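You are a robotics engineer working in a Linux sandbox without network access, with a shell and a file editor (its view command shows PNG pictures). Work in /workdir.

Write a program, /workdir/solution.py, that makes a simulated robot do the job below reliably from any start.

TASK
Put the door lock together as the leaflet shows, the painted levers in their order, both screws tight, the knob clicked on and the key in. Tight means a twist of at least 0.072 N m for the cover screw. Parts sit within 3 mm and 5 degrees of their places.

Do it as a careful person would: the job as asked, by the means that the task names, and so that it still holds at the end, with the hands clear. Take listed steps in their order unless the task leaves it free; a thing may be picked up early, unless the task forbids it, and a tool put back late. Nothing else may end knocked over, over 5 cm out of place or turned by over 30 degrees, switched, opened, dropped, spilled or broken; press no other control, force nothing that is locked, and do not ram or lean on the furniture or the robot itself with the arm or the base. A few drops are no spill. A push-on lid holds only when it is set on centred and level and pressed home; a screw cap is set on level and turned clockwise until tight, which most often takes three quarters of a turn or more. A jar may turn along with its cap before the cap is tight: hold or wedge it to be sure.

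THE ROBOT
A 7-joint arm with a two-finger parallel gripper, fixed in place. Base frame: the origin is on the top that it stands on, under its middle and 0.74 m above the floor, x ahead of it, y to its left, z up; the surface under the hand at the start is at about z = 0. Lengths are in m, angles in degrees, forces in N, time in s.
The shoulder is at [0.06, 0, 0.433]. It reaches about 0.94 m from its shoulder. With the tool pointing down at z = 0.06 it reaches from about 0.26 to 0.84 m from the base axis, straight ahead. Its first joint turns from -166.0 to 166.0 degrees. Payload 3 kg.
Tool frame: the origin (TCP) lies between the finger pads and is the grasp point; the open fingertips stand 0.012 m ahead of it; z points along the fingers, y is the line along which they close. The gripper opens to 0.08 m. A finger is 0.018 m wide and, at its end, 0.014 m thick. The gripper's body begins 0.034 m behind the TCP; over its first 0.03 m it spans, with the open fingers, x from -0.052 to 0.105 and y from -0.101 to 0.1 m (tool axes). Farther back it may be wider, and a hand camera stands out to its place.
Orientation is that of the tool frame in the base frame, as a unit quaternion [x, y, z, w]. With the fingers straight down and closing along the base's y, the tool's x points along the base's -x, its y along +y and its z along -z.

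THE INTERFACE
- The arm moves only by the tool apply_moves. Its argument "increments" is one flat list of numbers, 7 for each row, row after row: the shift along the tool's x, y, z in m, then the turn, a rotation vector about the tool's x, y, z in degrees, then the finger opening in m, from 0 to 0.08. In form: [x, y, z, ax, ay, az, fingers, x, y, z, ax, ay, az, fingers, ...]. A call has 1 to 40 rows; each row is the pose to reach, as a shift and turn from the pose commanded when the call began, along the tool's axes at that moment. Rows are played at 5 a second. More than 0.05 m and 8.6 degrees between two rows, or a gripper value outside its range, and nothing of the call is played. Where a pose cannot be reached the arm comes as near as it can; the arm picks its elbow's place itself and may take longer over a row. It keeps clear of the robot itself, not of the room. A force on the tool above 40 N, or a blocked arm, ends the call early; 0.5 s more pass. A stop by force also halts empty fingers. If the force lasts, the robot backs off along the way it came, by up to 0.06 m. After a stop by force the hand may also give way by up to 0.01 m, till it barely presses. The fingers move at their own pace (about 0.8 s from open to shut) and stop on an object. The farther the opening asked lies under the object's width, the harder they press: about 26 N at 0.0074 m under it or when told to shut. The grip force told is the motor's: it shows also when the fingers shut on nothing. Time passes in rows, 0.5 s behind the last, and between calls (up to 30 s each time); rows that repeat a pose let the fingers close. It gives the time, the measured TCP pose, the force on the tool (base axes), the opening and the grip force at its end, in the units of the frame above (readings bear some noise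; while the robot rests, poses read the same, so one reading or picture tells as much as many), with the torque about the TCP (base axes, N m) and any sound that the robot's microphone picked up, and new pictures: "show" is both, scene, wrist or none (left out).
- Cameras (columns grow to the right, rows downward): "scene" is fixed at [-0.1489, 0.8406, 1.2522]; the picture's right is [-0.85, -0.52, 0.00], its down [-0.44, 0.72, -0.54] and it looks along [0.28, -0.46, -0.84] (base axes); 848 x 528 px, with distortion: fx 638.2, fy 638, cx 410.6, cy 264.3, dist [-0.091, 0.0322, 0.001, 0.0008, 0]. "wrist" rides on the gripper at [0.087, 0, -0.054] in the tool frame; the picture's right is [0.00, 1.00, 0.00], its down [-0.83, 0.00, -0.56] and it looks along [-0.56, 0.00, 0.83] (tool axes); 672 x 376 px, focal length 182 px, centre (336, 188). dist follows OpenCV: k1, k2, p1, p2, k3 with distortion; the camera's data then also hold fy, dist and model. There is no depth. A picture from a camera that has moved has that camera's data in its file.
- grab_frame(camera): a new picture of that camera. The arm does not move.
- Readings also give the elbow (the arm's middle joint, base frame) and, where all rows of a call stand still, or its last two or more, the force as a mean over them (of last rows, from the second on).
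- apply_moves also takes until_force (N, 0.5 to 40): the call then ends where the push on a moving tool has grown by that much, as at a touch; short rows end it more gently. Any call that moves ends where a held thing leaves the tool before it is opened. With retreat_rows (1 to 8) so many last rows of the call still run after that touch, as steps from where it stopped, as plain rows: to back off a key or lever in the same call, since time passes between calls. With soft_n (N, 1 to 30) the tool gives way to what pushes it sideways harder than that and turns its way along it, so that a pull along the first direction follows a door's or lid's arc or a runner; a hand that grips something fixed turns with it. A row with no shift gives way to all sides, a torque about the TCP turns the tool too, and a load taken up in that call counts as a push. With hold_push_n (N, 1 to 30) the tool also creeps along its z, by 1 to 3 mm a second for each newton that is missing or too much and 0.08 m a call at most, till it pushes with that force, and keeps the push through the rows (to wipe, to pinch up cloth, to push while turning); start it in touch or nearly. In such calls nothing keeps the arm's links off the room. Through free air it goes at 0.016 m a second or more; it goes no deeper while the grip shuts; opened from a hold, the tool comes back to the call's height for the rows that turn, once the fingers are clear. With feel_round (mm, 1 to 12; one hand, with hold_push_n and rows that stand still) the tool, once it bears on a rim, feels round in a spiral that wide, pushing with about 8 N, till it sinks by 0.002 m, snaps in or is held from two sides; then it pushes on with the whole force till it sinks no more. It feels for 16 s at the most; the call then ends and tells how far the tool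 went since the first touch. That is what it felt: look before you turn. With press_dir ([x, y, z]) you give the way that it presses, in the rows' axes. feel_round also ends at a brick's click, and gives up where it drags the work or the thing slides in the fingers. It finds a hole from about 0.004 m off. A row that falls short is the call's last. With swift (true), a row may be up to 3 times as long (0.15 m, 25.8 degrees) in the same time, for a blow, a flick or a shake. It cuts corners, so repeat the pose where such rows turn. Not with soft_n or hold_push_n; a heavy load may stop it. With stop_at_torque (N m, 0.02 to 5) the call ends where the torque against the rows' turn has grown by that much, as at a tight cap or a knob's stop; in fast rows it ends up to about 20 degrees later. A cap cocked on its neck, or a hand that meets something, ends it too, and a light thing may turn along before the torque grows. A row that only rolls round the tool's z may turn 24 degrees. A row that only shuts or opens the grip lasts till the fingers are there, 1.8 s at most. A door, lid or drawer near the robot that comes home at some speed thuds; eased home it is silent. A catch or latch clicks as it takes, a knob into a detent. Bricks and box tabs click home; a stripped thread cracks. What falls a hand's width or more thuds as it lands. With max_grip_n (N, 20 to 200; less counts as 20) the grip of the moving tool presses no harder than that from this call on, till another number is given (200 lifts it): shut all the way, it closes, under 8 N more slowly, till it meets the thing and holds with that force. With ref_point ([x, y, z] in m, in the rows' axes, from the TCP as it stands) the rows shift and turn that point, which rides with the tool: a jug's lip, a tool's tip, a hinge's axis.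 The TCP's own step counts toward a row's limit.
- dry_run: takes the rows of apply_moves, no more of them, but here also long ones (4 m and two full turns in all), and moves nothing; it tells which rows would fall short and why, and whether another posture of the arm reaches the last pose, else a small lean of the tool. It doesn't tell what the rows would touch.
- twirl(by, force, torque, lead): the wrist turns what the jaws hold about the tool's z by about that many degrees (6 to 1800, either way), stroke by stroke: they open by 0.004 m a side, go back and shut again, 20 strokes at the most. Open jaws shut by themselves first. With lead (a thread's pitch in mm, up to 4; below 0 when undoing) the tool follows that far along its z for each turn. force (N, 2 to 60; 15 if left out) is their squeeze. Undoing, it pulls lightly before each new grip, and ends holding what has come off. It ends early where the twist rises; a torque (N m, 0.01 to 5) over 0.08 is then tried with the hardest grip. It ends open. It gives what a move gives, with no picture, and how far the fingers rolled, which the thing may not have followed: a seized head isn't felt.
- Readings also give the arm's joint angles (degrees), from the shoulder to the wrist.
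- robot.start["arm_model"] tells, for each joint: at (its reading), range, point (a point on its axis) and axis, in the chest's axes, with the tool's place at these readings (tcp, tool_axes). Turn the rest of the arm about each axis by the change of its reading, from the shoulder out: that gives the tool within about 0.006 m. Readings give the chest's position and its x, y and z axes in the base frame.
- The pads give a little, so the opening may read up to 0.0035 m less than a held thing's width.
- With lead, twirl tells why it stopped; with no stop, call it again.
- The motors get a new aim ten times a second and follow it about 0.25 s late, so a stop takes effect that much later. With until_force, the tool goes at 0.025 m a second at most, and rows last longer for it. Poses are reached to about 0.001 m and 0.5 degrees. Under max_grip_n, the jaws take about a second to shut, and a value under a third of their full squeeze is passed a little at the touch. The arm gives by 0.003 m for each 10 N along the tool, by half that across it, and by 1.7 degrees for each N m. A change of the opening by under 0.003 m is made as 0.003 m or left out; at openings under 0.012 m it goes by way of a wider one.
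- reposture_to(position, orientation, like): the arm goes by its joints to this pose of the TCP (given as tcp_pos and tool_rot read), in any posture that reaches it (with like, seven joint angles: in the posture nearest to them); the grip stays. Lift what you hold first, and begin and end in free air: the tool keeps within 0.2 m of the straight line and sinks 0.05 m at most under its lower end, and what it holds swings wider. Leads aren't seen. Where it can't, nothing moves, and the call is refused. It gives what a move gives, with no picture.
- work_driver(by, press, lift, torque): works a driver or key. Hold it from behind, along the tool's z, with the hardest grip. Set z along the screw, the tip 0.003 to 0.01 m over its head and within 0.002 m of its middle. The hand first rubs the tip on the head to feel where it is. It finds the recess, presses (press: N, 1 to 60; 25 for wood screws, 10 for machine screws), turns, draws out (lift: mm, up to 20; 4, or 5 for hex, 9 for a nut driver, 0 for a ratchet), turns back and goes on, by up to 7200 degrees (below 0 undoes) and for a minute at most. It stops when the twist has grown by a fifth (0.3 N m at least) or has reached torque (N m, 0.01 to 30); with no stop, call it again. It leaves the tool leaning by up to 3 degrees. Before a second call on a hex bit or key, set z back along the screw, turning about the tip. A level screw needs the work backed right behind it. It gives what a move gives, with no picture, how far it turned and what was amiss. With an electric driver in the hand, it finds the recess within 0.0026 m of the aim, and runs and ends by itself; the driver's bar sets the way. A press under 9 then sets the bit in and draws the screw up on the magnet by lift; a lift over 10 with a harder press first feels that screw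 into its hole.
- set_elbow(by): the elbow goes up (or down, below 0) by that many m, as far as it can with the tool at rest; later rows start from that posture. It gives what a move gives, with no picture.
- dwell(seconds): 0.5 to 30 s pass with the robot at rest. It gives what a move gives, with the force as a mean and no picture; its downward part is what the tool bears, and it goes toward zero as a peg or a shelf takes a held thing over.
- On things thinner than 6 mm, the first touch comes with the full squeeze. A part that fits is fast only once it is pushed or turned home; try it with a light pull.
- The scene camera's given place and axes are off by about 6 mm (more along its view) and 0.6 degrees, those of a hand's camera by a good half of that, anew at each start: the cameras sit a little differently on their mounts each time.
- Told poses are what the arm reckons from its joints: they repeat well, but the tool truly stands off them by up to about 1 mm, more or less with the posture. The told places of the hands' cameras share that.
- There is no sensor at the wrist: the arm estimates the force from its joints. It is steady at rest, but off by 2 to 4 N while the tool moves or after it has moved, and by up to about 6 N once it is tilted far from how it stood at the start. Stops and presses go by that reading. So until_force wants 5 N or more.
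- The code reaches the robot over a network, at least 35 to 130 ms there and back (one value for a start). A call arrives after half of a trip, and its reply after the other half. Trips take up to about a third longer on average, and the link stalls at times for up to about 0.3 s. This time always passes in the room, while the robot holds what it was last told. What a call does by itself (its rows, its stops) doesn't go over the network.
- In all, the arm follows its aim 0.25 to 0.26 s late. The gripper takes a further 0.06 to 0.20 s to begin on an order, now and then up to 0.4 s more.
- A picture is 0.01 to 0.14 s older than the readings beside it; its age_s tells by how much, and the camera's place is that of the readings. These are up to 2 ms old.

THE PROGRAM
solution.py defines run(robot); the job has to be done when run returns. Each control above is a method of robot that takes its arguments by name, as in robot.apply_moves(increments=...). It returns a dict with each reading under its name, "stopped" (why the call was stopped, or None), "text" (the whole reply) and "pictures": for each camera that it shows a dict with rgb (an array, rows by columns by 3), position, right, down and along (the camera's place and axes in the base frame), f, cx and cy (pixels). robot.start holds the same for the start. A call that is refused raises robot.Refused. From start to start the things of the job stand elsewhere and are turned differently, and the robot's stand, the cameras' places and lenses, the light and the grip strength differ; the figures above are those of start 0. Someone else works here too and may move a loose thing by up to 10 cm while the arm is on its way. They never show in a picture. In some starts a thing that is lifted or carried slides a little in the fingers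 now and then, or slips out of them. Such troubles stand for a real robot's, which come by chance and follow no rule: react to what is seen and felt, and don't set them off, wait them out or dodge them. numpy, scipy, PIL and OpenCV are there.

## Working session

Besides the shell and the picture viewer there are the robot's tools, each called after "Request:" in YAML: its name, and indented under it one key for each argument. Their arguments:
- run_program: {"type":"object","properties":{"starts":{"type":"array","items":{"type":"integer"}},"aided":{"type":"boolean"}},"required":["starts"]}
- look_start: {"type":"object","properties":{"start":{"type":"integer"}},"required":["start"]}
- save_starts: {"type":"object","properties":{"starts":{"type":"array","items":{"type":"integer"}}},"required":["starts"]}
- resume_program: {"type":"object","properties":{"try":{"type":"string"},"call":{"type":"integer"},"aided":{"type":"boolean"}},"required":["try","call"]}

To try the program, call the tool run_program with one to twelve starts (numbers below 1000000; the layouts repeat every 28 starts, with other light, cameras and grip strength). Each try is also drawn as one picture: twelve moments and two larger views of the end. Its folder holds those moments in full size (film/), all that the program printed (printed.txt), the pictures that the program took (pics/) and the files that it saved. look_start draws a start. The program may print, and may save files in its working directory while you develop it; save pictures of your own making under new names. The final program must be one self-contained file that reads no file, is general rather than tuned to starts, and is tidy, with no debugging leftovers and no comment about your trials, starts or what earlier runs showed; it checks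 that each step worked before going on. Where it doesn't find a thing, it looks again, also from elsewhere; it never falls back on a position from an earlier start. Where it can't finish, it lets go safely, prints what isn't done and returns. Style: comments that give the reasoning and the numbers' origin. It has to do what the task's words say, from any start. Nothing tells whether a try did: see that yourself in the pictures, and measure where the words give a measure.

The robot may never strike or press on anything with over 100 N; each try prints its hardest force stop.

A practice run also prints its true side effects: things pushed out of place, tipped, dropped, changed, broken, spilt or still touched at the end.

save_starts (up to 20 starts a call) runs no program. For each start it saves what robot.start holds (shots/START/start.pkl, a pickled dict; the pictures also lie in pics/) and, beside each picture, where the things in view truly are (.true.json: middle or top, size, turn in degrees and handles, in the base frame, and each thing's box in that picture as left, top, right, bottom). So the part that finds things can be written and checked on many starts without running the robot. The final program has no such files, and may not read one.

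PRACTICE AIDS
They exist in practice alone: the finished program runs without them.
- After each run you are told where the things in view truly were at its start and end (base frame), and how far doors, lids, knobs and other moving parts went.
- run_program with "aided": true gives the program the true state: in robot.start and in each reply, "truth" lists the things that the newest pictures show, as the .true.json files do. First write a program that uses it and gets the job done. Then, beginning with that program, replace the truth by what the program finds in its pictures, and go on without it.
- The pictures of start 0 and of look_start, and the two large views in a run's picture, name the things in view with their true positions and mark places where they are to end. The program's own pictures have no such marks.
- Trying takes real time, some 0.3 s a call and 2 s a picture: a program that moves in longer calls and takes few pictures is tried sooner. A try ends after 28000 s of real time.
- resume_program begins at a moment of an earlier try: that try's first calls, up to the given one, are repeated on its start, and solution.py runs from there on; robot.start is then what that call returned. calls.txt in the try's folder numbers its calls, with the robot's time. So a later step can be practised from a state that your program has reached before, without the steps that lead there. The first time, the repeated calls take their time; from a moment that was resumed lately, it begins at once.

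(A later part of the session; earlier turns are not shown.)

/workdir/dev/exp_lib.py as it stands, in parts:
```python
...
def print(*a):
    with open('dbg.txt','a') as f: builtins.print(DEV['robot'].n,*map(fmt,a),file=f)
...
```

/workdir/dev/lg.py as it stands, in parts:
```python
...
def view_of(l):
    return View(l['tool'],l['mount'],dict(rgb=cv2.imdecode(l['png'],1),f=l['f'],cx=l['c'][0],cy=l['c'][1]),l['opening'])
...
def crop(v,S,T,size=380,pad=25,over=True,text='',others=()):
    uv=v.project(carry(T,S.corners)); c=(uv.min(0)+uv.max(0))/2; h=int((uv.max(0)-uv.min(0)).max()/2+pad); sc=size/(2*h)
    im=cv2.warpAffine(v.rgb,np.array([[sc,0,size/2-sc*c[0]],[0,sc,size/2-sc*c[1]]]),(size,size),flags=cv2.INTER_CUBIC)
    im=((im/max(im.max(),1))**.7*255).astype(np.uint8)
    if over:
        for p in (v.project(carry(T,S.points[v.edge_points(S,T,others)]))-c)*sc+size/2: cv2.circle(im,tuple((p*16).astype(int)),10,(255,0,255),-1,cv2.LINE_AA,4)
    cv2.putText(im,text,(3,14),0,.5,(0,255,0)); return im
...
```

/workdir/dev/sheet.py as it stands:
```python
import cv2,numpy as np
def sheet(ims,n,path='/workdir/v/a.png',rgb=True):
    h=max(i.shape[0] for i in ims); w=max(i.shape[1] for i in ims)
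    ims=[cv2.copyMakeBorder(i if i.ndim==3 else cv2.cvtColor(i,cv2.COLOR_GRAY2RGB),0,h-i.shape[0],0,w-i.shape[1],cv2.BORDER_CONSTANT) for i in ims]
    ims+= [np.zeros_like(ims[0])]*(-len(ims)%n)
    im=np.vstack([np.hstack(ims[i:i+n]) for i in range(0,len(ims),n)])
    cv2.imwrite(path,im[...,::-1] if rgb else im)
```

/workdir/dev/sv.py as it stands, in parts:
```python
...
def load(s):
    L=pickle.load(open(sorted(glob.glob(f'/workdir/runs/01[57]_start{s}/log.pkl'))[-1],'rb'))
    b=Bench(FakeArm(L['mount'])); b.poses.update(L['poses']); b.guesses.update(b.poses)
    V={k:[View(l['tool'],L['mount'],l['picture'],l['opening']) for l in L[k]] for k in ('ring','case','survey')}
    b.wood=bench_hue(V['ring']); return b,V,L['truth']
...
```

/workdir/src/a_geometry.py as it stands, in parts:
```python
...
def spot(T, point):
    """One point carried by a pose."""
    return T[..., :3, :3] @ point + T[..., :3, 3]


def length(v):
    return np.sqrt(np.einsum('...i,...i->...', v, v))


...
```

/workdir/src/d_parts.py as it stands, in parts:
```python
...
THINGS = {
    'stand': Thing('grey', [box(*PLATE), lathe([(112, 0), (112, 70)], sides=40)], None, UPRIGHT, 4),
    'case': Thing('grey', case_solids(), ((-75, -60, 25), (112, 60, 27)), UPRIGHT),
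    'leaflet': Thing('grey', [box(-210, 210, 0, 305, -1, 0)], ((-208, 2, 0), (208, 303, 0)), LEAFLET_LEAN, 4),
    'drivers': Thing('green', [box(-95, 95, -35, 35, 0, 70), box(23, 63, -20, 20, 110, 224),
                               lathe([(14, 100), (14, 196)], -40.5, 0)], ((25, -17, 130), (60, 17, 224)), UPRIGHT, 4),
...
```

```bash
cd /workdir; cat src/k_hand.py src/l_job.py
```

```text
# ----------------------------------------------------------------------------
# Handling one part: taking, carrying, fitting, sliding
# ----------------------------------------------------------------------------

# Offsets (along the tool's x and y) at which a seat may truly be, and the odds of each;
# the slanting camera tells x worst.
OFFSETS = grid(*[np.arange(-3.2, 3.3, 0.2)] * 2, [0]) * MM
ODDS = (1 + length(OFFSETS / MM / [1.6, 1.2, 1]) ** 2) ** -2.5

# The case is screwed down, yet it seems to shift by this much (mm, degrees) with the arm's posture.
CASE_SPREAD = [1, 1, 0.7, 0.02, 0.02, 0.3]


def likeliest_offset(misses):
    """Where to try next, after tries (offset, height reached) that missed. The parts have 0.3 to 0.7 mm of play."""
    odds = ODDS.copy()
    for offset, _ in misses:
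        odds *= 1 - 0.85 * np.exp(-(length(OFFSETS - offset) / (0.7 * MM)) ** 2)
    # Tries that got deeper than others were past a first rim, and so nearly right.
    deeper = [offset for offset, height in misses if all(height < other + 1.3 for _, other in misses)]
    if len(deeper) < len(misses):
        odds *= 0.05 + np.exp(-(length(OFFSETS - np.mean(deeper, 0)) / (1.2 * MM)) ** 2)
    return OFFSETS[odds.argmax()]


class Hand:
    def __init__(self, bench):
        self.bench, self.arm = bench, bench.arm
        self.name, self.hold, self.first_hold, self.width = None, None, None, 0
        self.way_out, self.failures = [], []

    def enter(self, posture, path, opening=None):
        """Go to the outer end of a path, if the controller will follow it in from there."""
        self.arm.travel(posture, self.bench.air_blocks())
        if opening is not None:
            self.arm.set_fingers(opening)
        if not self.arm.can_follow(path[::-1]):
            raise NoWay('the arm would come too near its own body')

    def leave(self):
        """Back out to free air, the first stretch slowly."""
        way, self.way_out = self.way_out, []
        for number, T in enumerate(way):
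            self.arm.line(T, 0.03 if number else 8 * MM)
            if self.arm.stopped and not self.holding():
                self.arm.line(T)

    def holding(self):
        """The fingers shut all the way once a part has left them. A lost part is next sought under the hand."""
        if self.name and 1.2 * MM < self.arm.width < self.width - 4 * MM:
            self.arm.set_fingers(0)
            self.width = self.arm.width
        if self.name and self.arm.width <= 1.2 * MM:
            T = self.arm.T @ self.hold
            self.bench.guesses[self.name] = raised(T, FLOOR + 5 - THINGS[self.name].foot(T) / MM)
            self.name, self.arm.load = None, np.zeros((0, 4))
        return self.name is not None

    def check_hold(self):
        if not self.holding():
            raise Setback('the part slipped out of the fingers')

    def set_hold(self, T):
        self.hold = inv(self.arm.T) @ T
        self.arm.load = np.c_[carry(self.hold, THINGS[self.name].samples[0][:60]), np.full(60, 2 * MM)]

    def approach(self, name, plan):
        """Bring the open fingers to the part. Gives the part's pose, as seen on the way, and the tool's that suits it."""
        arm, bench, thing, T = self.arm, self.bench, THINGS[name], self.bench.poses[name]
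        doubted = any(length((failure - plan.path[0])[:3, 3]) < 15 * MM for failure in self.failures)
        self.failures.append(plan.path[0])
        self.enter(plan.posture, plan.path, plan.opening)
        for number in range(len(plan.path) - 2, 0, -1):
            self.way_out = plan.path[number + 1:]
            arm.move(plan.path[number])
        self.way_out = plan.path[1:]

        # A last look from this posture takes out the arm's own error, and shows if the part has been moved meanwhile.
        spread = [1.5, 1.5, 0.2, 0.1, 0.1, 0.01 if thing.spins == 2 and tilt_of(T) < 50 else 2]
        T, found = fit(thing, T, [arm.look()], spread, None, bench.others(name), 3)
        trace('standoff', name, found, T)
        if found < 0.22 and not doubted:
            raise Setback(f'the {name} is no longer where it was')

        # Where the fingertips have to go right down to what the part lies on, they feel for it.
        tool = T @ inv(bench.poses[name]) @ plan.path[0]
        deeper = 2 * (hand_room(raised(tool, -0.8), plan.opening, bench.blocks(name)) < 0)
        arm.feel(between(tool, arm.aim, [0.15])[0], 8, 4 * MM) or arm.feel(raised(tool, -deeper))
        trace('down', name, six(inv(tool) @ arm.T), deeper, bool(arm.stopped))
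        if length((arm.T - tool)[:3, 3]) > 2.8 * MM:
            raise Setback(f'the fingers met something beside the {name}')
        return T, tool

    def shut_on(self, name, plan, exact):
        """The opening reads up to 3.5 mm under a part's width. In a makeshift grasp the part may turn, and so get narrower."""
        arm = self.arm
        arm.play([arm.aim] * 6, 0, max_grip_n=60)
        view = arm.look()
        trace('shut', name, arm.width / MM, plan.width / MM, arm.reply['grip_force'])
        if not max(exact * plan.width - 4.5 * MM, 1.5 * MM) < arm.width < plan.width + (2.5 if exact else 6) * MM:
            arm.set_fingers(plan.opening)
            raise Setback(f'the fingers did not shut on the {name}')
        return view

    def take(self, name, plan, exact):
        arm, bench, thing = self.arm, self.bench, THINGS[name]
        T, tool = self.approach(name, plan)
        view = self.shut_on(name, plan, exact)

        # The pads have centred and squared the part; its height is still that of its support.
        T = pose(view.tool[:3, 1] * (inv(tool) @ view.tool)[1, 3]) @ T
        spread = [1.5, 1.5, 0.1, 0.5, 0.5, 0.01 if thing.spins == 2 and tilt_of(T) < 50 else 3]
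        T, found = fit(thing, T, [view], spread, None, bench.others(name), 3)
        trace('held', name, found, T)
        self.name, self.width = name, np.clip(plan.width - MM, arm.width, arm.width + 2.5 * MM)
        self.set_hold(T)
        self.first_hold = self.hold
        bench.forget(name)
        self.way_out = [pose((corner - plan.path[0])[:3, 3]) @ arm.aim for corner in plan.path[1:]]
        if name in PINS:
            self.draw_out(view)
        self.failures.pop()
        self.leave()
        self.check_hold()

    def draw_out(self, view):
        """A pin that is drawn askew can jam in the light pin block and lift it. It is then put back for another try."""
        arm, holder, spread, start = self.arm, THINGS['pin block'], [2, 2, 0.3, 0.3, 0.3, 2], self.arm.aim
        T, found = fit(holder, self.bench.guesses['pin block'], [view], spread)
        arm.move(between(start, self.way_out[0], [0.5])[0], 8 * MM)
        after = fit(holder, T, [arm.look()], spread)[1]
        trace('draw', found, after)
        if found > 0.5 and after < 0.6 * found:
            arm.feel(start)
            self.let_go(arm.T @ self.hold)
            raise Setback('the pin block came up too')

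    def slide(self, name, plan):
        """Slide a part along the bench. The cover, the heaviest, takes about 5 N; more means that it has met something."""
        arm, shift = self.arm, pose(plan.shift)
        T, _ = self.approach(name, plan)
        if not arm.can_follow(shift @ np.array(plan.path)):
            raise NoWay('the arm would come too near its own body')
        if plan.width:
            self.shut_on(name, plan, False)
        start = raised(arm.T, 1 if plan.width else 0)
        arm.play([start])
        arm.feel(shift @ start, 18, 8 * MM)
        trace('slid', name, plan.shift / MM, (arm.T - start)[:3, 3] / MM, bool(arm.stopped), arm.force)
        if length((arm.T - shift @ start)[:3, 3]) < 5 * MM:
            self.failures.pop()
        shift = pose((arm.T - start)[:3, 3] * [1, 1, 0])
        self.bench.note(name, shift @ T)
        arm.set_fingers(plan.opening)
        self.way_out = [shift @ corner for corner in plan.path[1:]]
        self.leave()

    def watch(self):
        """Look at the part in the fingers, where it may have slid; gives the picture."""
        view = self.arm.look()
        self.check_hold()
        thing, T, y = THINGS[self.name], view.tool @ self.hold, view.tool[:3, 1]
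        # One picture cannot tell a shift along the sight line. A part slides downward between
        # the pads and pivots on them, so every change is put down to those two motions.
        x = unit(np.cross(Z, y))
        frame = pose(spot(view.tool, 8 * MM * Z), np.c_[x, y, np.cross(x, y)])
        twist, swing = 0.01 if thing.spins == 2 else 1, thing.radius / (4 * MM)

        def merit(guess, shown=None, reach=1.2):
            """The share of edges found. Those that run the way of a slide fit anyway, so they count for little."""
            shown = view.edge_points(thing, guess) if shown is None else shown
            if not len(shown):
                return 0
            match = Match(view, thing, guess, shown, reach)
            telling = np.abs(match.slopes[:, 2]) + 0.2
            return telling @ match.support / (telling @ match.extent + 2)

        def credit(guess):
            """A slide has to fit clearly better, the more so if it goes against the part's weight or turns it far."""
            slide = inv(frame) @ guess @ inv(T) @ frame
            return merit(guess) - 0.15 - 0.15 * max(-slide[2, 3] / MM, 0) - 0.03 * np.clip(length(turn_of(slide)) - 5, 0, 5)

        # The first hold stays in the running, as an earlier picture may have been misread.
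        kept = max((fit(thing, view.tool @ hold, [view], [0.05, 0.3, 0.6, 0.2, 0.5, twist], frame, reach=2.5)[0]
                    for hold in (self.hold, self.first_hold)), key=merit)
        slides = grid([0], [0], np.arange(-3, 14), [0], 3 * np.arange(-(swing // 3), swing // 3 + 1), [0])
        shown, guesses = view.edge_points(thing, T), frame @ nudge(slides) @ inv(frame) @ T
        # The size of a large part in the picture does tell its distance.
        spread = [1 if thing.radius > 0.04 else 0.15, 0.3, 1, 0.5, swing / 4, twist]
        slid = max((fit(thing, guess, [view], spread, frame, reach=3)[0]
                    for guess in sorted(guesses, key=lambda guess: merit(guess, shown, 2))[-6:]), key=credit)
        # A screw is mostly hidden by the fingers, and has no room to slide.
        plain = credit(slid) > max(merit(kept) + 0.1, 0.5 * (merit(kept) > 0.25)) and self.name not in SCREWS
        best = slid if plain else kept
        trace('watch', self.name, merit(kept), merit(best), six(inv(frame) @ best @ inv(T) @ frame), best)
        self.set_hold(best)
        return view

    def let_go(self, T):
        """Open by 3 mm, which is all the room there is in the case, and note the part as lying at T."""
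        name, arm = self.name, self.arm
        arm.set_fingers(self.width + 3.5 * MM)
        self.name, arm.load = None, np.zeros((0, 4))
        self.bench.note(name, T)

    def carry_to(self, setting):
        """Carry the part to the free air over a place; tells whether the arm found a way."""
        try:
            self.enter(setting.posture, [raised(setting.place.T @ inv(self.hold), setting.drop), tool_pose(setting.posture)])
        except NoWay:
            self.arm.refused.append(setting.posture)
            return False
        finally:
            self.check_hold()
        self.way_out = [self.arm.aim]
        return True

    def lay_down(self, setting):
        arm, place = self.arm, setting.place.T
        arm.move(raised(place @ inv(self.hold), 25))
        self.watch()
        arm.feel(raised(place @ inv(self.hold), -3), step=2.5 * MM)
        self.check_hold()
        self.let_go(arm.T @ self.hold)
        arm.set_fingers(self.width + 12 * MM)
        # A part that was let go leaning may have fallen against the hand, which therefore leaves along its fingers.
        back = arm.aim @ pose(-40 * MM * Z)
        if hand_room(raised(back, [0, 30, 60]), arm.opening, self.bench.blocks() + STAND).min() > 0:
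            self.way_out = [back, raised(back, 60)]
        self.leave()

    def sight(self, case):
        """Where the case is, as seen in the same picture as the held part."""
        view = self.watch()
        others = self.bench.others('case') + [(THINGS[self.name], view.tool @ self.hold)]
        case, found = fit(THINGS['case'], case, [view], CASE_SPREAD, None, others, 3)
        trace('sight', found, six(inv(self.bench.poses['case']) @ case))
        return case

    def peck(self, goal, drop, enough, misses):
        """Lower the part to the drop height at a few spots round the goal. Tells whether it got low enough at one."""
        arm, axes = self.arm, rot(2, yaw_of(goal))
        for lift in (0, 3, 3, 3, 3):
            aim = pose(axes @ likeliest_offset(misses)) @ goal
            over = raised(aim, (arm.T - goal)[2, 3] / MM + lift)
            arm.play([raised(arm.T, lift), *rows_between(raised(arm.T, lift), over), over])
            arm.feel(raised(aim, drop - 1.5))
            self.check_hold()
            offset = axes.T @ (arm.T - goal)[:3, 3]
            trace('peck', self.name, axes.T @ (aim - goal)[:3, 3] / MM, offset / MM, drop, bool(arm.stopped), arm.T @ self.hold)
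            if offset[2] / MM < enough:
                return True
            misses.append((offset * [1, 1, 0], offset[2] / MM))
        return False

    def push_home(self):
        """A push fit takes up to 24 N, for which the arm gives by 7 mm. It is home once it has been heard to snap."""
        arm = self.arm
        if 'snap' in arm.heard():
            return True
        arm.feel(raised(arm.T, -16), 30)
        trace('pushed', arm.stopped, arm.heard())
        return 'snap' in arm.heard()

    def guided_seat(self, place):
        """The seat in the case's frame, moved halfway to where the part that it has to meet was seen."""
        case, guide = self.bench.poses['case'], STEPS[self.name].guide
        seat = inv(case) @ place
        if guide not in self.bench.fitted:
            return seat
        shifts = inv(case) @ self.bench.poses[guide] @ inv(STEPS[guide].seat @ THINGS[guide].twins)
        halfway = between(seat, shifts[length(turn_of(shifts)).argmin()] @ seat, [0.5])[0]
        return pose([*halfway[:2, 3], seat[2, 3]], halfway[:3, :3])

    def settle(self, seat, enough):
        """Finish a part's way down, and tell whether it may be let go."""
        arm, corners = self.arm, THINGS[self.name].corners
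        if self.name == 'knob':
            return self.push_home()
        if self.name == 'spring':
            # Past its abutment, it is moved up to it, to leave room for the latch bolt.
            arm.feel(pose(-2.5 * MM * self.bench.poses['case'][:3, 0]) @ arm.aim)
        # The hand also gets down where the part has caught at one end and tipped in the fingers.
        T = self.watch().tool @ self.hold
        return (carry(T, corners) - carry(seat, corners))[:, 2].max() / MM < enough + 1.5

    def insert(self, setting):
        """Lower the part into its seat and let go. Gives the case's pose as seen from there; None if it won't go in."""
< truncated lines 289-290 >
...e.T), []
        arm.move(raised(case @ seat @ inv(self.hold), step.hover + 16))
        case = self.sight(case)
        for round_ in range(4):
            arm.move(raised(case @ seat @ inv(self.hold), step.hover), 5 * MM)
            case = self.sight(case)
            goal = case @ seat @ inv(self.hold)

            # Unless it meets something, the hand goes as deep as if the part had not slid.
            slid = max((case @ seat @ inv(self.first_hold) - goal)[2, 3] / -MM, 0)
            drops = np.arange(-slid, step.drop + 1.1, 0.5)
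            free = hand_room(raised(goal, drops), self.width, bench.blocks() + STAND) > -0.5 * MM
            if not free.any():
                raise Setback(f'the {self.name} has slid too far in the fingers')
            drop = drops[free.argmax()]
            enough = max(drop, setting.drop) + step.slack + 0.3 * round_

            # A part that keeps stopping short, well past the first rim, may have slid unseen. It is let go and looked at.
            lowest = min((height for _, height in misses), default=step.hover)
            if round_ == 3 and lowest < min(step.hover - 9, 16):
                enough = max(enough, lowest + 1)
            if self.peck(goal, drop, enough, misses) and self.settle(case @ seat, enough):
                self.way_out = [raised(arm.T, 35), raised(arm.T, max(112 - arm.T[2, 3] / MM, 60))]
                self.let_go(case @ step.seat)
                return case
            arm.move(raised(arm.T, max(step.hover - (arm.T - goal)[2, 3] / MM, 0)), 5 * MM)
        self.leave()
        return None
# ----------------------------------------------------------------------------
# The job
# ----------------------------------------------------------------------------

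# These parts are thin and show few edges. The key has play in its hole, so it is also sought turned.
THIN = {'spring': [], 'key': [at(yaw=7), at(yaw=-7)]}


class Job:
    def __init__(self, robot):
        self.arm = Arm(robot)
        self.bench = Bench(self.arm)
        self.hand = Hand(self.bench)
        self.tight, self.turned = [], dict.fromkeys(SCREWS, 0)

    def get_bearings(self):
        """Find the tall things from high above, calibrate the camera on the case, then look for the parts."""
        arm, bench = self.arm, self.bench
        views = bench.ring_of_views()
        arm.mount = mount_from_pads(views)
        for view in views:
            view.remount(arm.mount)
        bench.wood = bench_hue(views)
        for _ in range(3):
            bench.weigh(views)
            if bench.find_fixtures():
                break
            known = 'case' in bench.poses and 'leaflet' in bench.poses
            views += bench.look_over(spread_over(bench.workplace(300), 0.06), 0.5, 2) if known else bench.ring_of_views()
        else:
            raise NotFound('the case and the things that stand round it were not all found')
        bench.unknown_height = 80
        rim = carry(bench.poses['case'], grid([-80, 0, 100], [-60, 0, 60], [RIM + 1]) * MM)
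        for _ in range(3):
            mount, case, found = calibrate(bench.look_over(rim, 0.22, 6, ['case']), arm.mount, bench.poses['case'])
            if found > 0.6:
                break
        else:
            raise Setback('the camera could not be calibrated on the case')
        arm.mount = mount
        bench.note('case', THINGS['case'].levelled(case))
        bench.survey(bench.workplace(300))
        bench.unknown_height = 60
        trace('survey', six(case), {n[:6]: round(float(m), 2) for n, m in bench.merits.items()})

    def misfit(self, name, case):
        """How far a part is from its seat, as a share of what is allowed: 2 mm and 3.5 degrees.

        The task allows 3 mm and 5 degrees. The cover has to be within 1 mm for the screws to pass,
        and level: caught on the follower's hub, it slopes by 1.2 degrees or more.
        """
        thing = THINGS[name]
        offsets = inv(case @ STEPS[name].seat @ thing.twins) @ thing.upright_twin(self.bench.poses[name])
        if name == 'cover':
            holes = level(POSTS, 0) * MM
            return max(length((carry(offsets[0], holes) - holes) * [1, 1, 0.5]).max() / MM, tilt_of(offsets[0]) / 0.72)
        angle = tilt_of(offsets[0]) if thing.spins == 2 else length(turn_of(offsets)).min()
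        shift = spot(offsets[0], thing.middle) - thing.middle
        # A screw may be partly turned in, and the spring rolls from side to side in its groove.
        shift *= [1, 0.5 if name == 'spring' else 1, name not in SCREWS or shift[2] > 0]
        return max(length(shift) / (2 * MM), angle / 3.5)

    def check_seat(self, name, case):
        """On the way out, look from two places whether the part sits."""
        arm, bench, hand = self.arm, self.bench, self.hand
        arm.move(hand.way_out.pop(0), 8 * MM)
        views = [arm.look()]
        hand.leave()
        sidesteps = pose(rot(2, yaw_of(arm.T) + np.array([180, 130, 230, 90, 270])) @ X * 0.06) @ arm.aim
        for T in sidesteps[hand_room(sidesteps, arm.opening, bench.blocks() + STAND) > 2.9 * MM][:1]:
            arm.line(T)
        views.append(arm.look())
        # For the knob, the snap has told more than a picture can.
        return self.sits(name, case, views) or name == 'knob'

    def sits(self, name, case, views):
        """Whether the pictures, in which the case has that pose, show the part in its seat."""
        bench, thing = self.bench, THINGS[name]
        spread = [1.5, 1.5, 0.5, 0.5, 0.5, 0.01 if thing.spins == 2 else 3]
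        T, found = max((fit(thing, bench.poses[name] @ play, views, spread, None, bench.others(name))
                        for play in [at(), *THIN.get(name, ())]), key=second)
        bench.note(name, bench.poses['case'] @ inv(case) @ T)
        trace('check', name, found, self.misfit(name, bench.poses['case']), six(inv(case @ STEPS[name].seat) @ T), T)
        return found > (0.3 if name in THIN else 0.5) and self.misfit(name, bench.poses['case']) < 1

    def advance(self, name, waiting=(), reserved=()):
        """One move toward having a part in the lock, or out of the way of those waiting. Tells whether it is in."""
        bench, hand = self.bench, self.hand
        bench.locate(name)
        if not waiting and self.misfit(name, bench.poses['case']) < 1.25:
            return True
        planner = Planner(bench, name, reserved)
        blockers = [other for other in planner.lying_on() if other not in waiting]
        if not blockers:
            plan, places = planner.next_move(hand.failures, bool(waiting))
            if plan is None and not waiting and self.misfit(name, bench.poses['case']) < 2:
                print(f'The {name} is in its seat, but may be a little off; the hand cannot get at it.')
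                return True
            if plan is None:
                raise Setback(f'the hand cannot get at the {name}')
            trace('plan', name, plan.cost, plan.width / MM, plan.opening / MM, plan.in_the_way, places and places[0].in_lock, six(inv(planner.T) @ plan.path[0] @ pose(R=FINGERS_DOWN)))
            blockers = [other for other in plan.in_the_way if other not in waiting]
            reserved = [*reserved, *planner.ground(plan)]
        if blockers:
            return self.advance(blockers[0], (*waiting, name), reserved)
        if places is None:
            hand.slide(name, plan)
            return False
        hand.take(name, plan, places[0].in_lock)
        hand.watch()
        return self.set_down(planner, places)

    def set_down(self, planner, places):
        """Bring the held part to one of the places. Tells whether it now sits in the lock."""
        hand, name = self.hand, self.hand.name
        for _ in range(3):
            setting = planner.setting(inv(hand.hold), hand.width, places)
            if not (setting and hand.carry_to(setting)):
                continue
            if not setting.place.in_lock:
                hand.lay_down(setting)
                return False
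            case = hand.insert(setting)
            if case is not None:
                return self.check_seat(name, case)
            if name not in ('keep', 'key'):
                raise Setback(f'the {name} would not go into its seat')
            # From above, these two look much the same either way round.
            hand.hold = hand.first_hold = hand.hold @ at(yaw=180)
        raise Setback(f'the {name} cannot be set down as it is held')

    def free_hand(self):
        """After a setback: back out, and lay down on the bench whatever is still held."""
        hand = self.hand
        for _ in range(3):
            try:
                hand.leave()
                if not hand.holding():
                    self.arm.line(raised(self.arm.aim, max(112 - self.arm.T[2, 3] / MM, 0)))
                    return
                self.bench.guesses[hand.name] = self.arm.T @ hand.hold
                planner = Planner(self.bench, hand.name)
                places = planner.free_places(planner.stances() + [(60, planner.T[:3, :3])])
                setting = planner.setting(inv(hand.hold), hand.width, places)
                if setting and hand.carry_to(setting):
                    hand.lay_down(setting)
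            except Setback as setback:
                print(f'While freeing the hand: {setback}.')
        if hand.holding():
            hand.way_out = [self.arm.aim]
            self.arm.feel(raised(self.arm.aim, -self.arm.aim[2, 3] / MM), step=4 * MM)
            hand.let_go(self.arm.T @ hand.hold)
            hand.leave()

    def persist(self, action, name, tries):
        """Repeat an action until it reports success."""
        setbacks = 0
        for _ in range(3 * tries):
            try:
                if action(name):
                    return
            except Setback as setback:
                print(f'{name}: {setback}.')
                self.free_hand()
                setbacks += 3 if isinstance(setback, NotFound) else 1
                if setbacks >= tries:
                    break
        raise Setback(f'no way on with the {name}')

    def straddle(self, name):
        """Set the open fingers down on the cover, to either side of a screw's head."""
        arm, bench, hand = self.arm, self.bench, self.hand
        grip, planner = at(z=10) @ pose(FINGERTIP * Z, FINGERS_DOWN), Planner(bench, name)
        setting = planner.setting(grip, 20 * MM, planner.seats())
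        if setting is None:
            raise Setback(f'the hand cannot get at the {name}')
        tool = setting.place.T @ grip
        hand.enter(setting.posture, [tool, tool_pose(setting.posture)], 20 * MM)
        hand.way_out = [arm.aim]
        arm.move(raised(tool, 22))
        case, _ = fit(THINGS['case'], bench.poses['case'], [arm.look()], CASE_SPREAD, None, bench.others('case'), 3)
        tool = case @ inv(bench.poses['case']) @ tool
        arm.feel(raised(tool, -7))
        trace('straddle', name, (arm.T - tool)[:3, 3] / MM, arm.T[2, 3] / MM, bool(arm.stopped))
        return arm.T[2, 3] < tool[2, 3]

    def turn_in(self, name):
        """Turn the straddled screw in by its head, to 0.1 N m (0.072 is asked). Tells whether it came tight."""
        arm, cover = self.arm, self.arm.T[2, 3] / MM
        for _ in range(14):
            # The head sinks by 4.5 mm in nearly six turns, and then gives a hold only within 2.5 mm of the cover.
            # The height is set anew for each call; the token lead only makes the call tell why it stopped.
            height = cover + max(4.5 - self.turned[name] / 600, 1.2)
            arm.play([raised(arm.aim, height - arm.T[2, 3] / MM)] * 2, max(arm.width, 15 * MM))
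            self.turned[name] += arm.twirl(by=540 if self.turned[name] < 2000 else 270, torque=0.1, lead=0.05)
            trace('twirl', name, self.turned[name], height - cover, arm.T[2, 3] / MM - cover, arm.width / MM, arm.reply['clock'], arm.stopped)
            # Fingertips that rub on the cover also raise the twist, so it counts only if they are clear of it.
            if 'torque asked' in str(arm.stopped) and arm.T[2, 3] / MM > cover + 0.6:
                if self.turned[name] > 1400:
                    return True
                # Stiff so early, the screw has not seated but jammed: it is undone for a new start.
                self.turned[name] -= abs(arm.twirl(by=-360, lead=-0.8))
            elif arm.width < 3 * MM:
                break
        return False

    def tighten(self, name):
        arm, hand = self.arm, self.hand
        tight = self.straddle(name) and self.turn_in(name)
        arm.set_fingers(20 * MM)
        hand.way_out = [raised(arm.T, 20), raised(arm.T, 60)]
        hand.leave()
        if not tight:
            self.look_again([name])
            raise Setback(f'the {name} did not come tight')
        self.bench.note(name, raised(self.bench.poses['case'] @ STEPS[name].seat, -4.5))
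        return True

    def fit_part(self, name):
        self.hand.failures = []
        self.persist(self.advance, name, 6)
        self.bench.fitted.append(name)
        trace('FITTED', name)

    def look_again(self, names):
        """See that later work has not knocked these parts out of their seats, and put back any that it has."""
        bench = self.bench
        points = np.array([bench.middle(name) * [1, 1, 0] + 50 * MM * Z for name in names])
        views = bench.look_over(points, 0.18, 3, PARTS + ['case'], 50)
        case, _ = fit(THINGS['case'], bench.poses['case'], views, CASE_SPREAD, None, bench.others('case'), 3)
        for name in names:
            seated = bench.poses[name]
            if not self.sits(name, case, views):
                bench.fitted.remove(name)
                try:
                    self.fit_part(name)
                except Setback:
                    print(f'The {name} was seen in its seat, but may have left it since.')
                    bench.note(name, seated)
                    bench.fitted.append(name)

    def assemble(self):
        self.get_bearings()
        for name in STEPS:
            if name == 'cover':
                self.look_again(['follower', LEVERS[-1], 'snib', 'spring', 'latch bolt'])
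            self.fit_part(name)
            # The cover would turn along with a single screw, so both go in before either is tightened.
            for screw in SCREWS if name == SCREWS[-1] else ():
                self.persist(self.tighten, screw, 3)
                self.tight.append(screw)
        self.look_again(['keep', 'key'])


def run(robot):
    job = Job(robot)
    try:
        job.assemble()
    except (Setback, robot.Refused) as setback:
        job.free_hand()
        left = [f'fit the {name}' for name in STEPS if name not in job.bench.fitted]
        left += [f'tighten the {name}' for name in SCREWS if name not in job.tight]
        print(f'Stopped: {setback}. Not done: {", ".join(left)}.')
    else:
        print('The lock is put together.')
```

```bash
cd /workdir; cat dev/lg.py dev/sv.py dev/exp_lib.py dev/go_on.py dev/ed.py; cat dev/d.sh
```

```text
from sv import *
def logs(run,s):
    out=[]
    with open(f'/workdir/runs/{run}_start{s}/log.pkl','rb') as f:
        while True:
            try: out.append(pickle.load(f))
            except (EOFError,pickle.UnpicklingError): return out
def view_of(l):
    return View(l['tool'],l['mount'],dict(rgb=cv2.imdecode(l['png'],1),f=l['f'],cx=l['c'][0],cy=l['c'][1]),l['opening'])
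def look_at(L,n): return [l for l in L if l['tag']=='look' and l['n']<=n][-1]
def est_at(L,n): return [l for l in L if l['tag']!='look' and l['n']<=n][-1]
def crop(v,S,T,size=380,pad=25,over=True,text='',others=()):
    uv=v.project(carry(T,S.corners)); c=(uv.min(0)+uv.max(0))/2; h=int((uv.max(0)-uv.min(0)).max()/2+pad); sc=size/(2*h)
    im=cv2.warpAffine(v.rgb,np.array([[sc,0,size/2-sc*c[0]],[0,sc,size/2-sc*c[1]]]),(size,size),flags=cv2.INTER_CUBIC)
    im=((im/max(im.max(),1))**.7*255).astype(np.uint8)
    if over:
        for p in (v.project(carry(T,S.points[v.edge_points(S,T,others)]))-c)*sc+size/2: cv2.circle(im,tuple((p*16).astype(int)),10,(255,0,255),-1,cv2.LINE_AA,4)
    cv2.putText(im,text,(3,14),0,.5,(0,255,0)); return im
if __name__=='__main__':
    ims=[]; run=sys.argv[1]
    for a in sys.argv[2:]:
        s,ns=a.split(':'); L=logs(run,s)
        for n in ns.split(','):
            over=not n.endswith('-'); n=int(n.rstrip('-')); e=est_at(L,n); ims.append(crop(view_of(look_at(L,n)),THINGS[e['name']],e['T'],over=over,text=f"{s}:{n} {e['tag']}"))
    sheet(ims,4)
from ld import *
_p=print; exec(open('/workdir/dev/exp_lib.py').read()); print=_p; trace=lambda *a:None; Arm.look=_look; import ld; ld.trace=trace
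class FakeArm(Arm):
    def __init__(s,m): s.mount=m; s.rng=np.random.default_rng(0); s.q=np.array([0,0,0,130,0,50,-40.]); s.T=tool_pose(s.q); s.refused=[]
def load(s):
    L=pickle.load(open(sorted(glob.glob(f'/workdir/runs/01[57]_start{s}/log.pkl'))[-1],'rb'))
    b=Bench(FakeArm(L['mount'])); b.poses.update(L['poses']); b.guesses.update(b.poses)
    V={k:[View(l['tool'],L['mount'],l['picture'],l['opening']) for l in L[k]] for k in ('ring','case','survey')}
    b.wood=bench_hue(V['ring']); return b,V,L['truth']
STARTS=(3,4,5,7,8,9,18,20,21)
import pickle, os, sys, builtins, time, traceback
np.set_printoptions(precision=1, suppress=True, linewidth=170)
def six(T): return np.r_[T[:3,3]*1000,turn_of(T)]
def fmt(x):
    if isinstance(x,(float,np.floating)): return round(float(x),2)
    if isinstance(x,np.ndarray): return '['+' '.join('%g'%(round(float(v),1)+0) for v in x.ravel())+']'
    return x
def print(*a):
    with open('dbg.txt','a') as f: builtins.print(DEV['robot'].n,*map(fmt,a),file=f)
LIMIT=600; DEV={}; T0=time.time()
def trace(*a):
    a=list(a)
    if getattr(a[-1],'shape',0)==(4,4):
        with open('log.pkl','ab') as f: pickle.dump(dict(tag=a[0],n=DEV['robot'].n,name=a[1],T=a[-1]),f)
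        a[-1:]=['vs',versus(a[1],a[-1],DEV['robot'].truth)]
    if a[0] in('FITTED','survey'):
        import resource
        a+=['t=%d cpu=%d sim=%d mem=%d'%(time.time()-T0,time.process_time(),DEV['job'].arm.reply['clock'],resource.getrusage(0).ru_maxrss/1000)]; j=DEV['job']; b=j.bench
        pickle.dump(dict(poses=b.poses,guesses=b.guesses,fitted=b.fitted,wood=b.wood,mount=j.arm.mount,tight=j.tight,opening=j.arm.opening),open('state%d.pkl'%DEV['robot'].n,'wb'))
    print(*a)
class Proxy:
    def __init__(s,r): s.r=r; s.start=r.start; s.Refused=r.Refused; s.n=0; s.truth={}; s.eat(r.start)
    def eat(s,r):
        k=0
        for t in r.get('truth',[]):
            if t['name'].endswith('screw'): k+=1; s.truth['screw%d'%k]=t
            s.truth[t['name']]=t
    def __getattr__(s,name):
        def f(**k):
            d={a:(np.round(b,3).tolist() if a in('position','press_dir') else np.round(b).astype(int).tolist() if a=='like' else (len(b)//7,np.round(np.array(b[-7:])*[1e3,1e3,1e3,1,1,1,1e3],1).tolist()) if a=='increments' else b) for a,b in k.items() if a!='orientation'}
            with open('trace.txt','a') as o:
                t=time.time()
                try: r=getattr(s.r,name)(**k)
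                except s.Refused as e: o.write(f'REFUSED {name} {d} {e}\n'); raise
                s.n+=1; s.eat(r)
                o.write(f"{s.n} {time.time()-t:.1f}s {name} {d} -> "+(f"t={r['clock']} p={r['tcp_pos']} F={r['ft_force']} w={r['gripper_width']} q={np.round(r['joint angles']).astype(int).tolist()} {r['stopped'] or ''} {' '.join(l for l in r['text'].splitlines() if 'heard' in l or 'short' in l or 'went' in l)}" if 'tcp_pos' in r else r['text'][:300])+'\n')
            return r
        return f
_look=Arm.look
def look(self):
    v=_look(self); j=DEV['job']
    with open('log.pkl','ab') as f: pickle.dump(dict(tag='look',n=DEV['robot'].n,tool=v.tool,opening=v.opening,mount=self.mount,f=v.f,c=v.centre+.5,poses=j.bench.poses,name=j.hand.name,hold=j.hand.hold,truth=DEV['robot'].truth,q=self.q,png=cv2.imencode('.png',v.rgb)[1]),f)
    return v
Arm.look=look
_init=Job.__init__
def init(self,robot): DEV['job']=self; _init(self,robot)
Job.__init__=init
def guarded(f):
    def run(robot):
        import signal,threading
        def late(*a): raise KeyboardInterrupt('watchdog')
        signal.signal(signal.SIGALRM,late); signal.alarm(LIMIT)
        t=threading.Timer(LIMIT+60,lambda:os._exit(1)); t.daemon=True; t.start()
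        DEV['robot']=Proxy(robot); cv2.setNumThreads(1)
        try: f(DEV['robot'])
        except BaseException: print(traceback.format_exc())
        signal.alarm(0); t.cancel()
    return run
TN={'follower':'follower','deadbolt':'deadbolt','snib':'snib','spring':'latch spring','latch bolt':'latch bolt','cover':'lock cover','keep':'bolt keep','key':'door key','spindle':'square spindle','rose':'knob rose','knob':'oval door knob','first screw':'cover screw','second screw':'cover screw'}
for c in ('red','blue','yellow','green','orange'): TN[c+' lever']=c+'-painted lock lever'
def versus(n,T,truth):
    t=truth.get(TN.get(n)); m=spot(T,THINGS[n].middle)
    if t is None: return np.zeros(0)
    if 'screw' in n: t=min((truth[k] for k in truth if k.startswith('screw') or k=='cover screw'),key=lambda t:length(m-t['centre']))
    per={'spindle':90,'knob':180,'spring':180,'rose':1e-3}.get(n,1e-3 if 'screw' in n else 360)
    return np.r_[(m-t['centre'])*1000,wrap(yaw_of(T)-t.get('yaw',0),per),0 if n=='spring' else tilt_of(T)-t.get('tilt',0)]
_persist=Job.persist
def persist(self,action,name,tries):
    try: _persist(self,action,name,min(tries,TRIES))
    except Exception as e:
        print('GAVE UP',name,e if isinstance(e,Setback) else traceback.format_exc())
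        try: self.free_hand()
        except Exception: print(traceback.format_exc())
        if name=='cover' or action.__name__=='x': raise
Job.persist=persist
TRIES=4; LIMIT=4700
run=guarded(run)
def sub(f,*pairs):
    f='/workdir/src/'+[g for g in __import__('os').listdir('/workdir/src') if g.startswith(f+'_')][0]; s=open(f).read()
    for a,b in zip(pairs[::2],pairs[1::2]):
        if isinstance(a,tuple):
            assert s.count(a[0])==1,(s.count(a[0]),a); i=s.index(a[0]); j=s.index(a[1],i) if a[1] else len(s); s=s[:i]+b+s[j:]
        else:
            assert s.count(a)==1,(s.count(a),a); s=s.replace(a,b)
    open(f,'w').write(s)
#!/bin/sh
# d.sh run start from to [width]
awk -v a=$3 -v b=$4 '$1+0>=a && $1+0<=b' ../runs/$1_start$2/dbg.txt | grep -vE "^[0-9]+ (${X:-sight})" | sed -E 's/stopped in row [0-9]+: //; s/(first|second) screw/\1/; s/ lever//g' | cut -c1-${5:-135}
```

```bash
cd /workdir/dev; cat ld.py; cat > bb.py <<'EOF'
from lg import *
B={o['id']:o for o in pickle.load(open('bench.pkl','rb'))}
WRONG='022:93:928 022:93:984 022:93:1064 022:93:1087 022:93:1110 022:93:1510 022:98:1054 022:98:1066 022:87:719 022:87:738 022:107:1034 024:115:760 024:115:957 024:115:1713 024:116:711 024:116:726 024:116:1397 024:116:1445 024:117:1281 024:117:1326 024:117:1409 024:117:1437 024:119:969 024:119:982 024:121:959 024:121:1383 024:121:1423 024:121:1444 024:121:1465 024:121:1474 024:121:1532'.split()
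def true_of(o):
    tr=o['views'][-1]['truth']; n=o['name']; m=spot(o['T'],THINGS[n].middle)
    return min((tr[k] for k in tr if k.startswith('screw')),key=lambda t:length(m-t['centre'])) if 'screw' in n else tr.get(TN[n])
if __name__=='__main__':
    ims=[]
    for i in (sys.argv[1:] or WRONG):
        o=B[i]; t=true_of(o); S=THINGS[o['name']]
        print(i,o['name'],o['merit'],o['vs'],np.array(t['centre'])*1000,t.get('tilt'),len(o['views']), o['name'] in o['views'][-1]['poses'])
        v=view_of(o['views'][0]); ims.append(crop(v,S,o['T'],size=200,pad=30,text=i[2:]))
    sheet(ims,8)
EOF
timeout -s INT 200 python3 bb.py
```

```text
import glob,pickle,sys,time
sys.path.insert(0,'/workdir/dev')
from sheet import sheet
for f in sorted(glob.glob('/workdir/src/[a-z]_*.py')): exec(compile(open(f).read(),f,'exec'))
np.set_printoptions(precision=2, suppress=True, linewidth=170)
def six(T): return np.r_[T[:3,3]*1000,turn_of(T)]
def draw(items,v,size=500,pad=12,gamma=.7):
    uvs=[v.project(carry(T,S.points[v.edge_points(S,T,[o for o in items if o[1] is not T])])) for S,T in items]; uv=np.concatenate(uvs)
    if not len(uv): return np.zeros((10,10,3),np.uint8)
    lo=np.maximum(uv.min(0)-pad,0).astype(int); hi=(uv.max(0)+pad).astype(int)
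    im=v.rgb[lo[1]:hi[1],lo[0]:hi[0]]; sc=size/max(im.shape[:2])
    im=cv2.resize(((im/im.max())**gamma*255).astype(np.uint8),None,fx=sc,fy=sc,interpolation=cv2.INTER_CUBIC)
    for p in (uv-lo+.5)*sc-.5: cv2.circle(im,tuple((p*16).astype(int)),8,(255,0,255),-1,cv2.LINE_AA,4)
    return im
COL={'red':(220,30,30),'blue':(40,60,230),'yellow':(230,210,0),'green':(20,160,70),'orange':(250,130,0),'brass':(170,140,40),'grey':(130,140,160),'wood':(225,200,160),'striped':(0,0,0)}
def top(poses,c=None,span=1100,size=520,extra=(),title=''):
    c=np.mean([T[:2,3] for n,T in poses.items()],0) if c is None else np.array(c[:2]); im=np.full((size,size,3),255,np.uint8)
    px=lambda p:((p[...,:2]-c)*[1,-1]/MM*size/span+size/2).round().astype(np.int32)
    for n,T in sorted(poses.items(),key=lambda i:(i[0] in PARTS,spot(i[1],THINGS[i[0]].middle)[2])):
        for lo,hi,r in [(F[:3,:3]@a,F[:3,:3]@b_,r and F[2,2]==1) for F,a,b_,r in THINGS[n].boxes]:
            p=grid(*zip(lo,hi)) if not r else np.r_[level(circle((hi-lo)[0]/2,*(hi+lo)[:2]/2),lo[2]),level(circle((hi-lo)[0]/2,*(hi+lo)[:2]/2),hi[2])]
            h=cv2.convexHull(px(carry(T,p*MM)))
            if n not in('stand','leaflet'): cv2.fillConvexPoly(im,h,(255,0,255) if 'screw' in n else COL[THINGS[n].colour])
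            cv2.polylines(im,[h],True,(255,0,255) if 'screw' in n else (60,60,60))
    for p in extra: cv2.circle(im,tuple(px(p)),1,(255,0,0),-1)
    cv2.putText(im,title,(4,16),0,.6,(255,0,0)); im[0]=im[:,0]=0; return im
022:93:928 first screw 0.63 [-2.3  1.8  2.6  0.  26.9] [ 375. -234.    8.] 0 3 True
022:93:984 first screw 0.59 [-3.3 -4.9  0.4  0.  -1.1] [ 252. -250.   51.] 78 3 True
022:93:1064 first screw 0.79 [ 1.8  2.3 -2.2  0.  83.2] [ 252. -250.   51.] 78 3 True
022:93:1087 first screw 0.63 [  8.9  -4.   -7.    0.  -32. ] [ 228. -253.   51.] 78 3 False
022:93:1110 first screw 0.64 [ 9.7 34.   7.5  0.  19.6] [ 220. -252.   51.] 78 3 True
022:93:1510 key 0.82 [   9.4    1.9    1.7 -177.9   14. ] [ 226. -267.   61.] 7 3 True
022:98:1054 second screw 0.6 [ -0.6  -3.2  -5.6   0.  -70. ] [ 564. -104.   50.] 70 3 True
022:98:1066 second screw 0.73 [ -6.8  -1.7  -2.7   0.  106.3] [ 564. -104.   50.] 70 3 True
022:87:719 second screw 0.54 [-45.3   1.1  -2.8   0.   61. ] [333.  47.  48.] 0 4 True
022:87:738 second screw 0.5 [-56.  -22.1   6.5   0.    0. ] [333.  47.  48.] 0 3 False
022:107:1034 key 0.57 [  0.3   0.8  -3.1 179.8  -6.6] [ 174. -456.   15.] 92 3 True
024:115:760 second screw 0.45 [ 1.4 -0.5 -2.4  0.  69.6] [ 343. -446.    8.] 0 3 True
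024:115:957 second screw 0.66 [-0.5 -0.3  2.   0.  25.1] [ 162. -465.    8.] 0 3 True
024:115:1713 knob 0.66 [ 2.8 -1.6 -4.8  6.8 -9.3] [299. 253.  26.] 105 3 True
024:116:711 second screw 0.54 [  -8.6 -151.2  -19.7    0.    61.9] [333. 347.  48.] 0 3 False
024:116:726 second screw 0.54 [ 3.2 -3.2 -6.6  0.   0. ] [333. 347.  48.] 0 3 False
024:116:1397 key 0.78 [-12.1  -0.7  -3.2   1.2 -28. ] [258. 280.  80.] 28 3 True
024:116:1445 key 0.45 [ 80.6  47.1  47.1 -38.3  -7.2] [194. 236.   3.] 90 3 True
024:117:1281 key 0.78 [ -7.6   9.7  -2.    1.2 -25.3] [ 238. -125.   79.] 30 3 True
024:117:1326 key 0.74 [  11.4   -8.7   -5.1 -179.8  -41. ] [ 226. -117.   49.] 41 3 True
024:117:1409 key 0.67 [17.2 -9.  11.5 -8.1 73.9] [ 252. -159.   54.] 87 3 True
024:117:1437 key 0.62 [ 16.7 -28.7  -7.9 -22.8   1.7] [ 252. -159.   54.] 87 3 True
024:119:969 second screw 0.48 [ 0.3  1.2 -2.   0.  80.2] [344. 127.  48.] 0 3 False
024:119:982 second screw 0.57 [-32.8 -27.4  -2.8   0.   50.5] [344. 127.  48.] 0 3 True
024:121:959 second screw 0.8 [ -1.5  -3.7  -0.3   0.  -47. ] [ 150. -548.    9.] 47 3 True
024:121:1383 second screw 0.63 [ -9.8  -1.7  -1.1   0.  -51.1] [ 285. -325.   51.] 81 3 True
024:121:1423 second screw 0.69 [-1.4  6.2  1.   0.  13.4] [ 290. -317.   51.] 78 3 True
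024:121:1444 second screw 0.61 [ 11.9 -37.7 -21.8   0.   -2.6] [ 293. -313.   51.] 78 3 True
024:121:1465 second screw 0.65 [ 15.  -26.  -26.1   0.   39.7] [ 293. -313.   51.] 78 3 True
024:121:1474 second screw 0.65 [ 10.3 -38.2 -21.7   0.   -3. ] [ 293. -313.   51.] 78 3 True
024:121:1532 second screw 0.69 [  3.1  -1.   -5.8   0.  -59.6] [ 292. -306.   51.] 78 3 True
```

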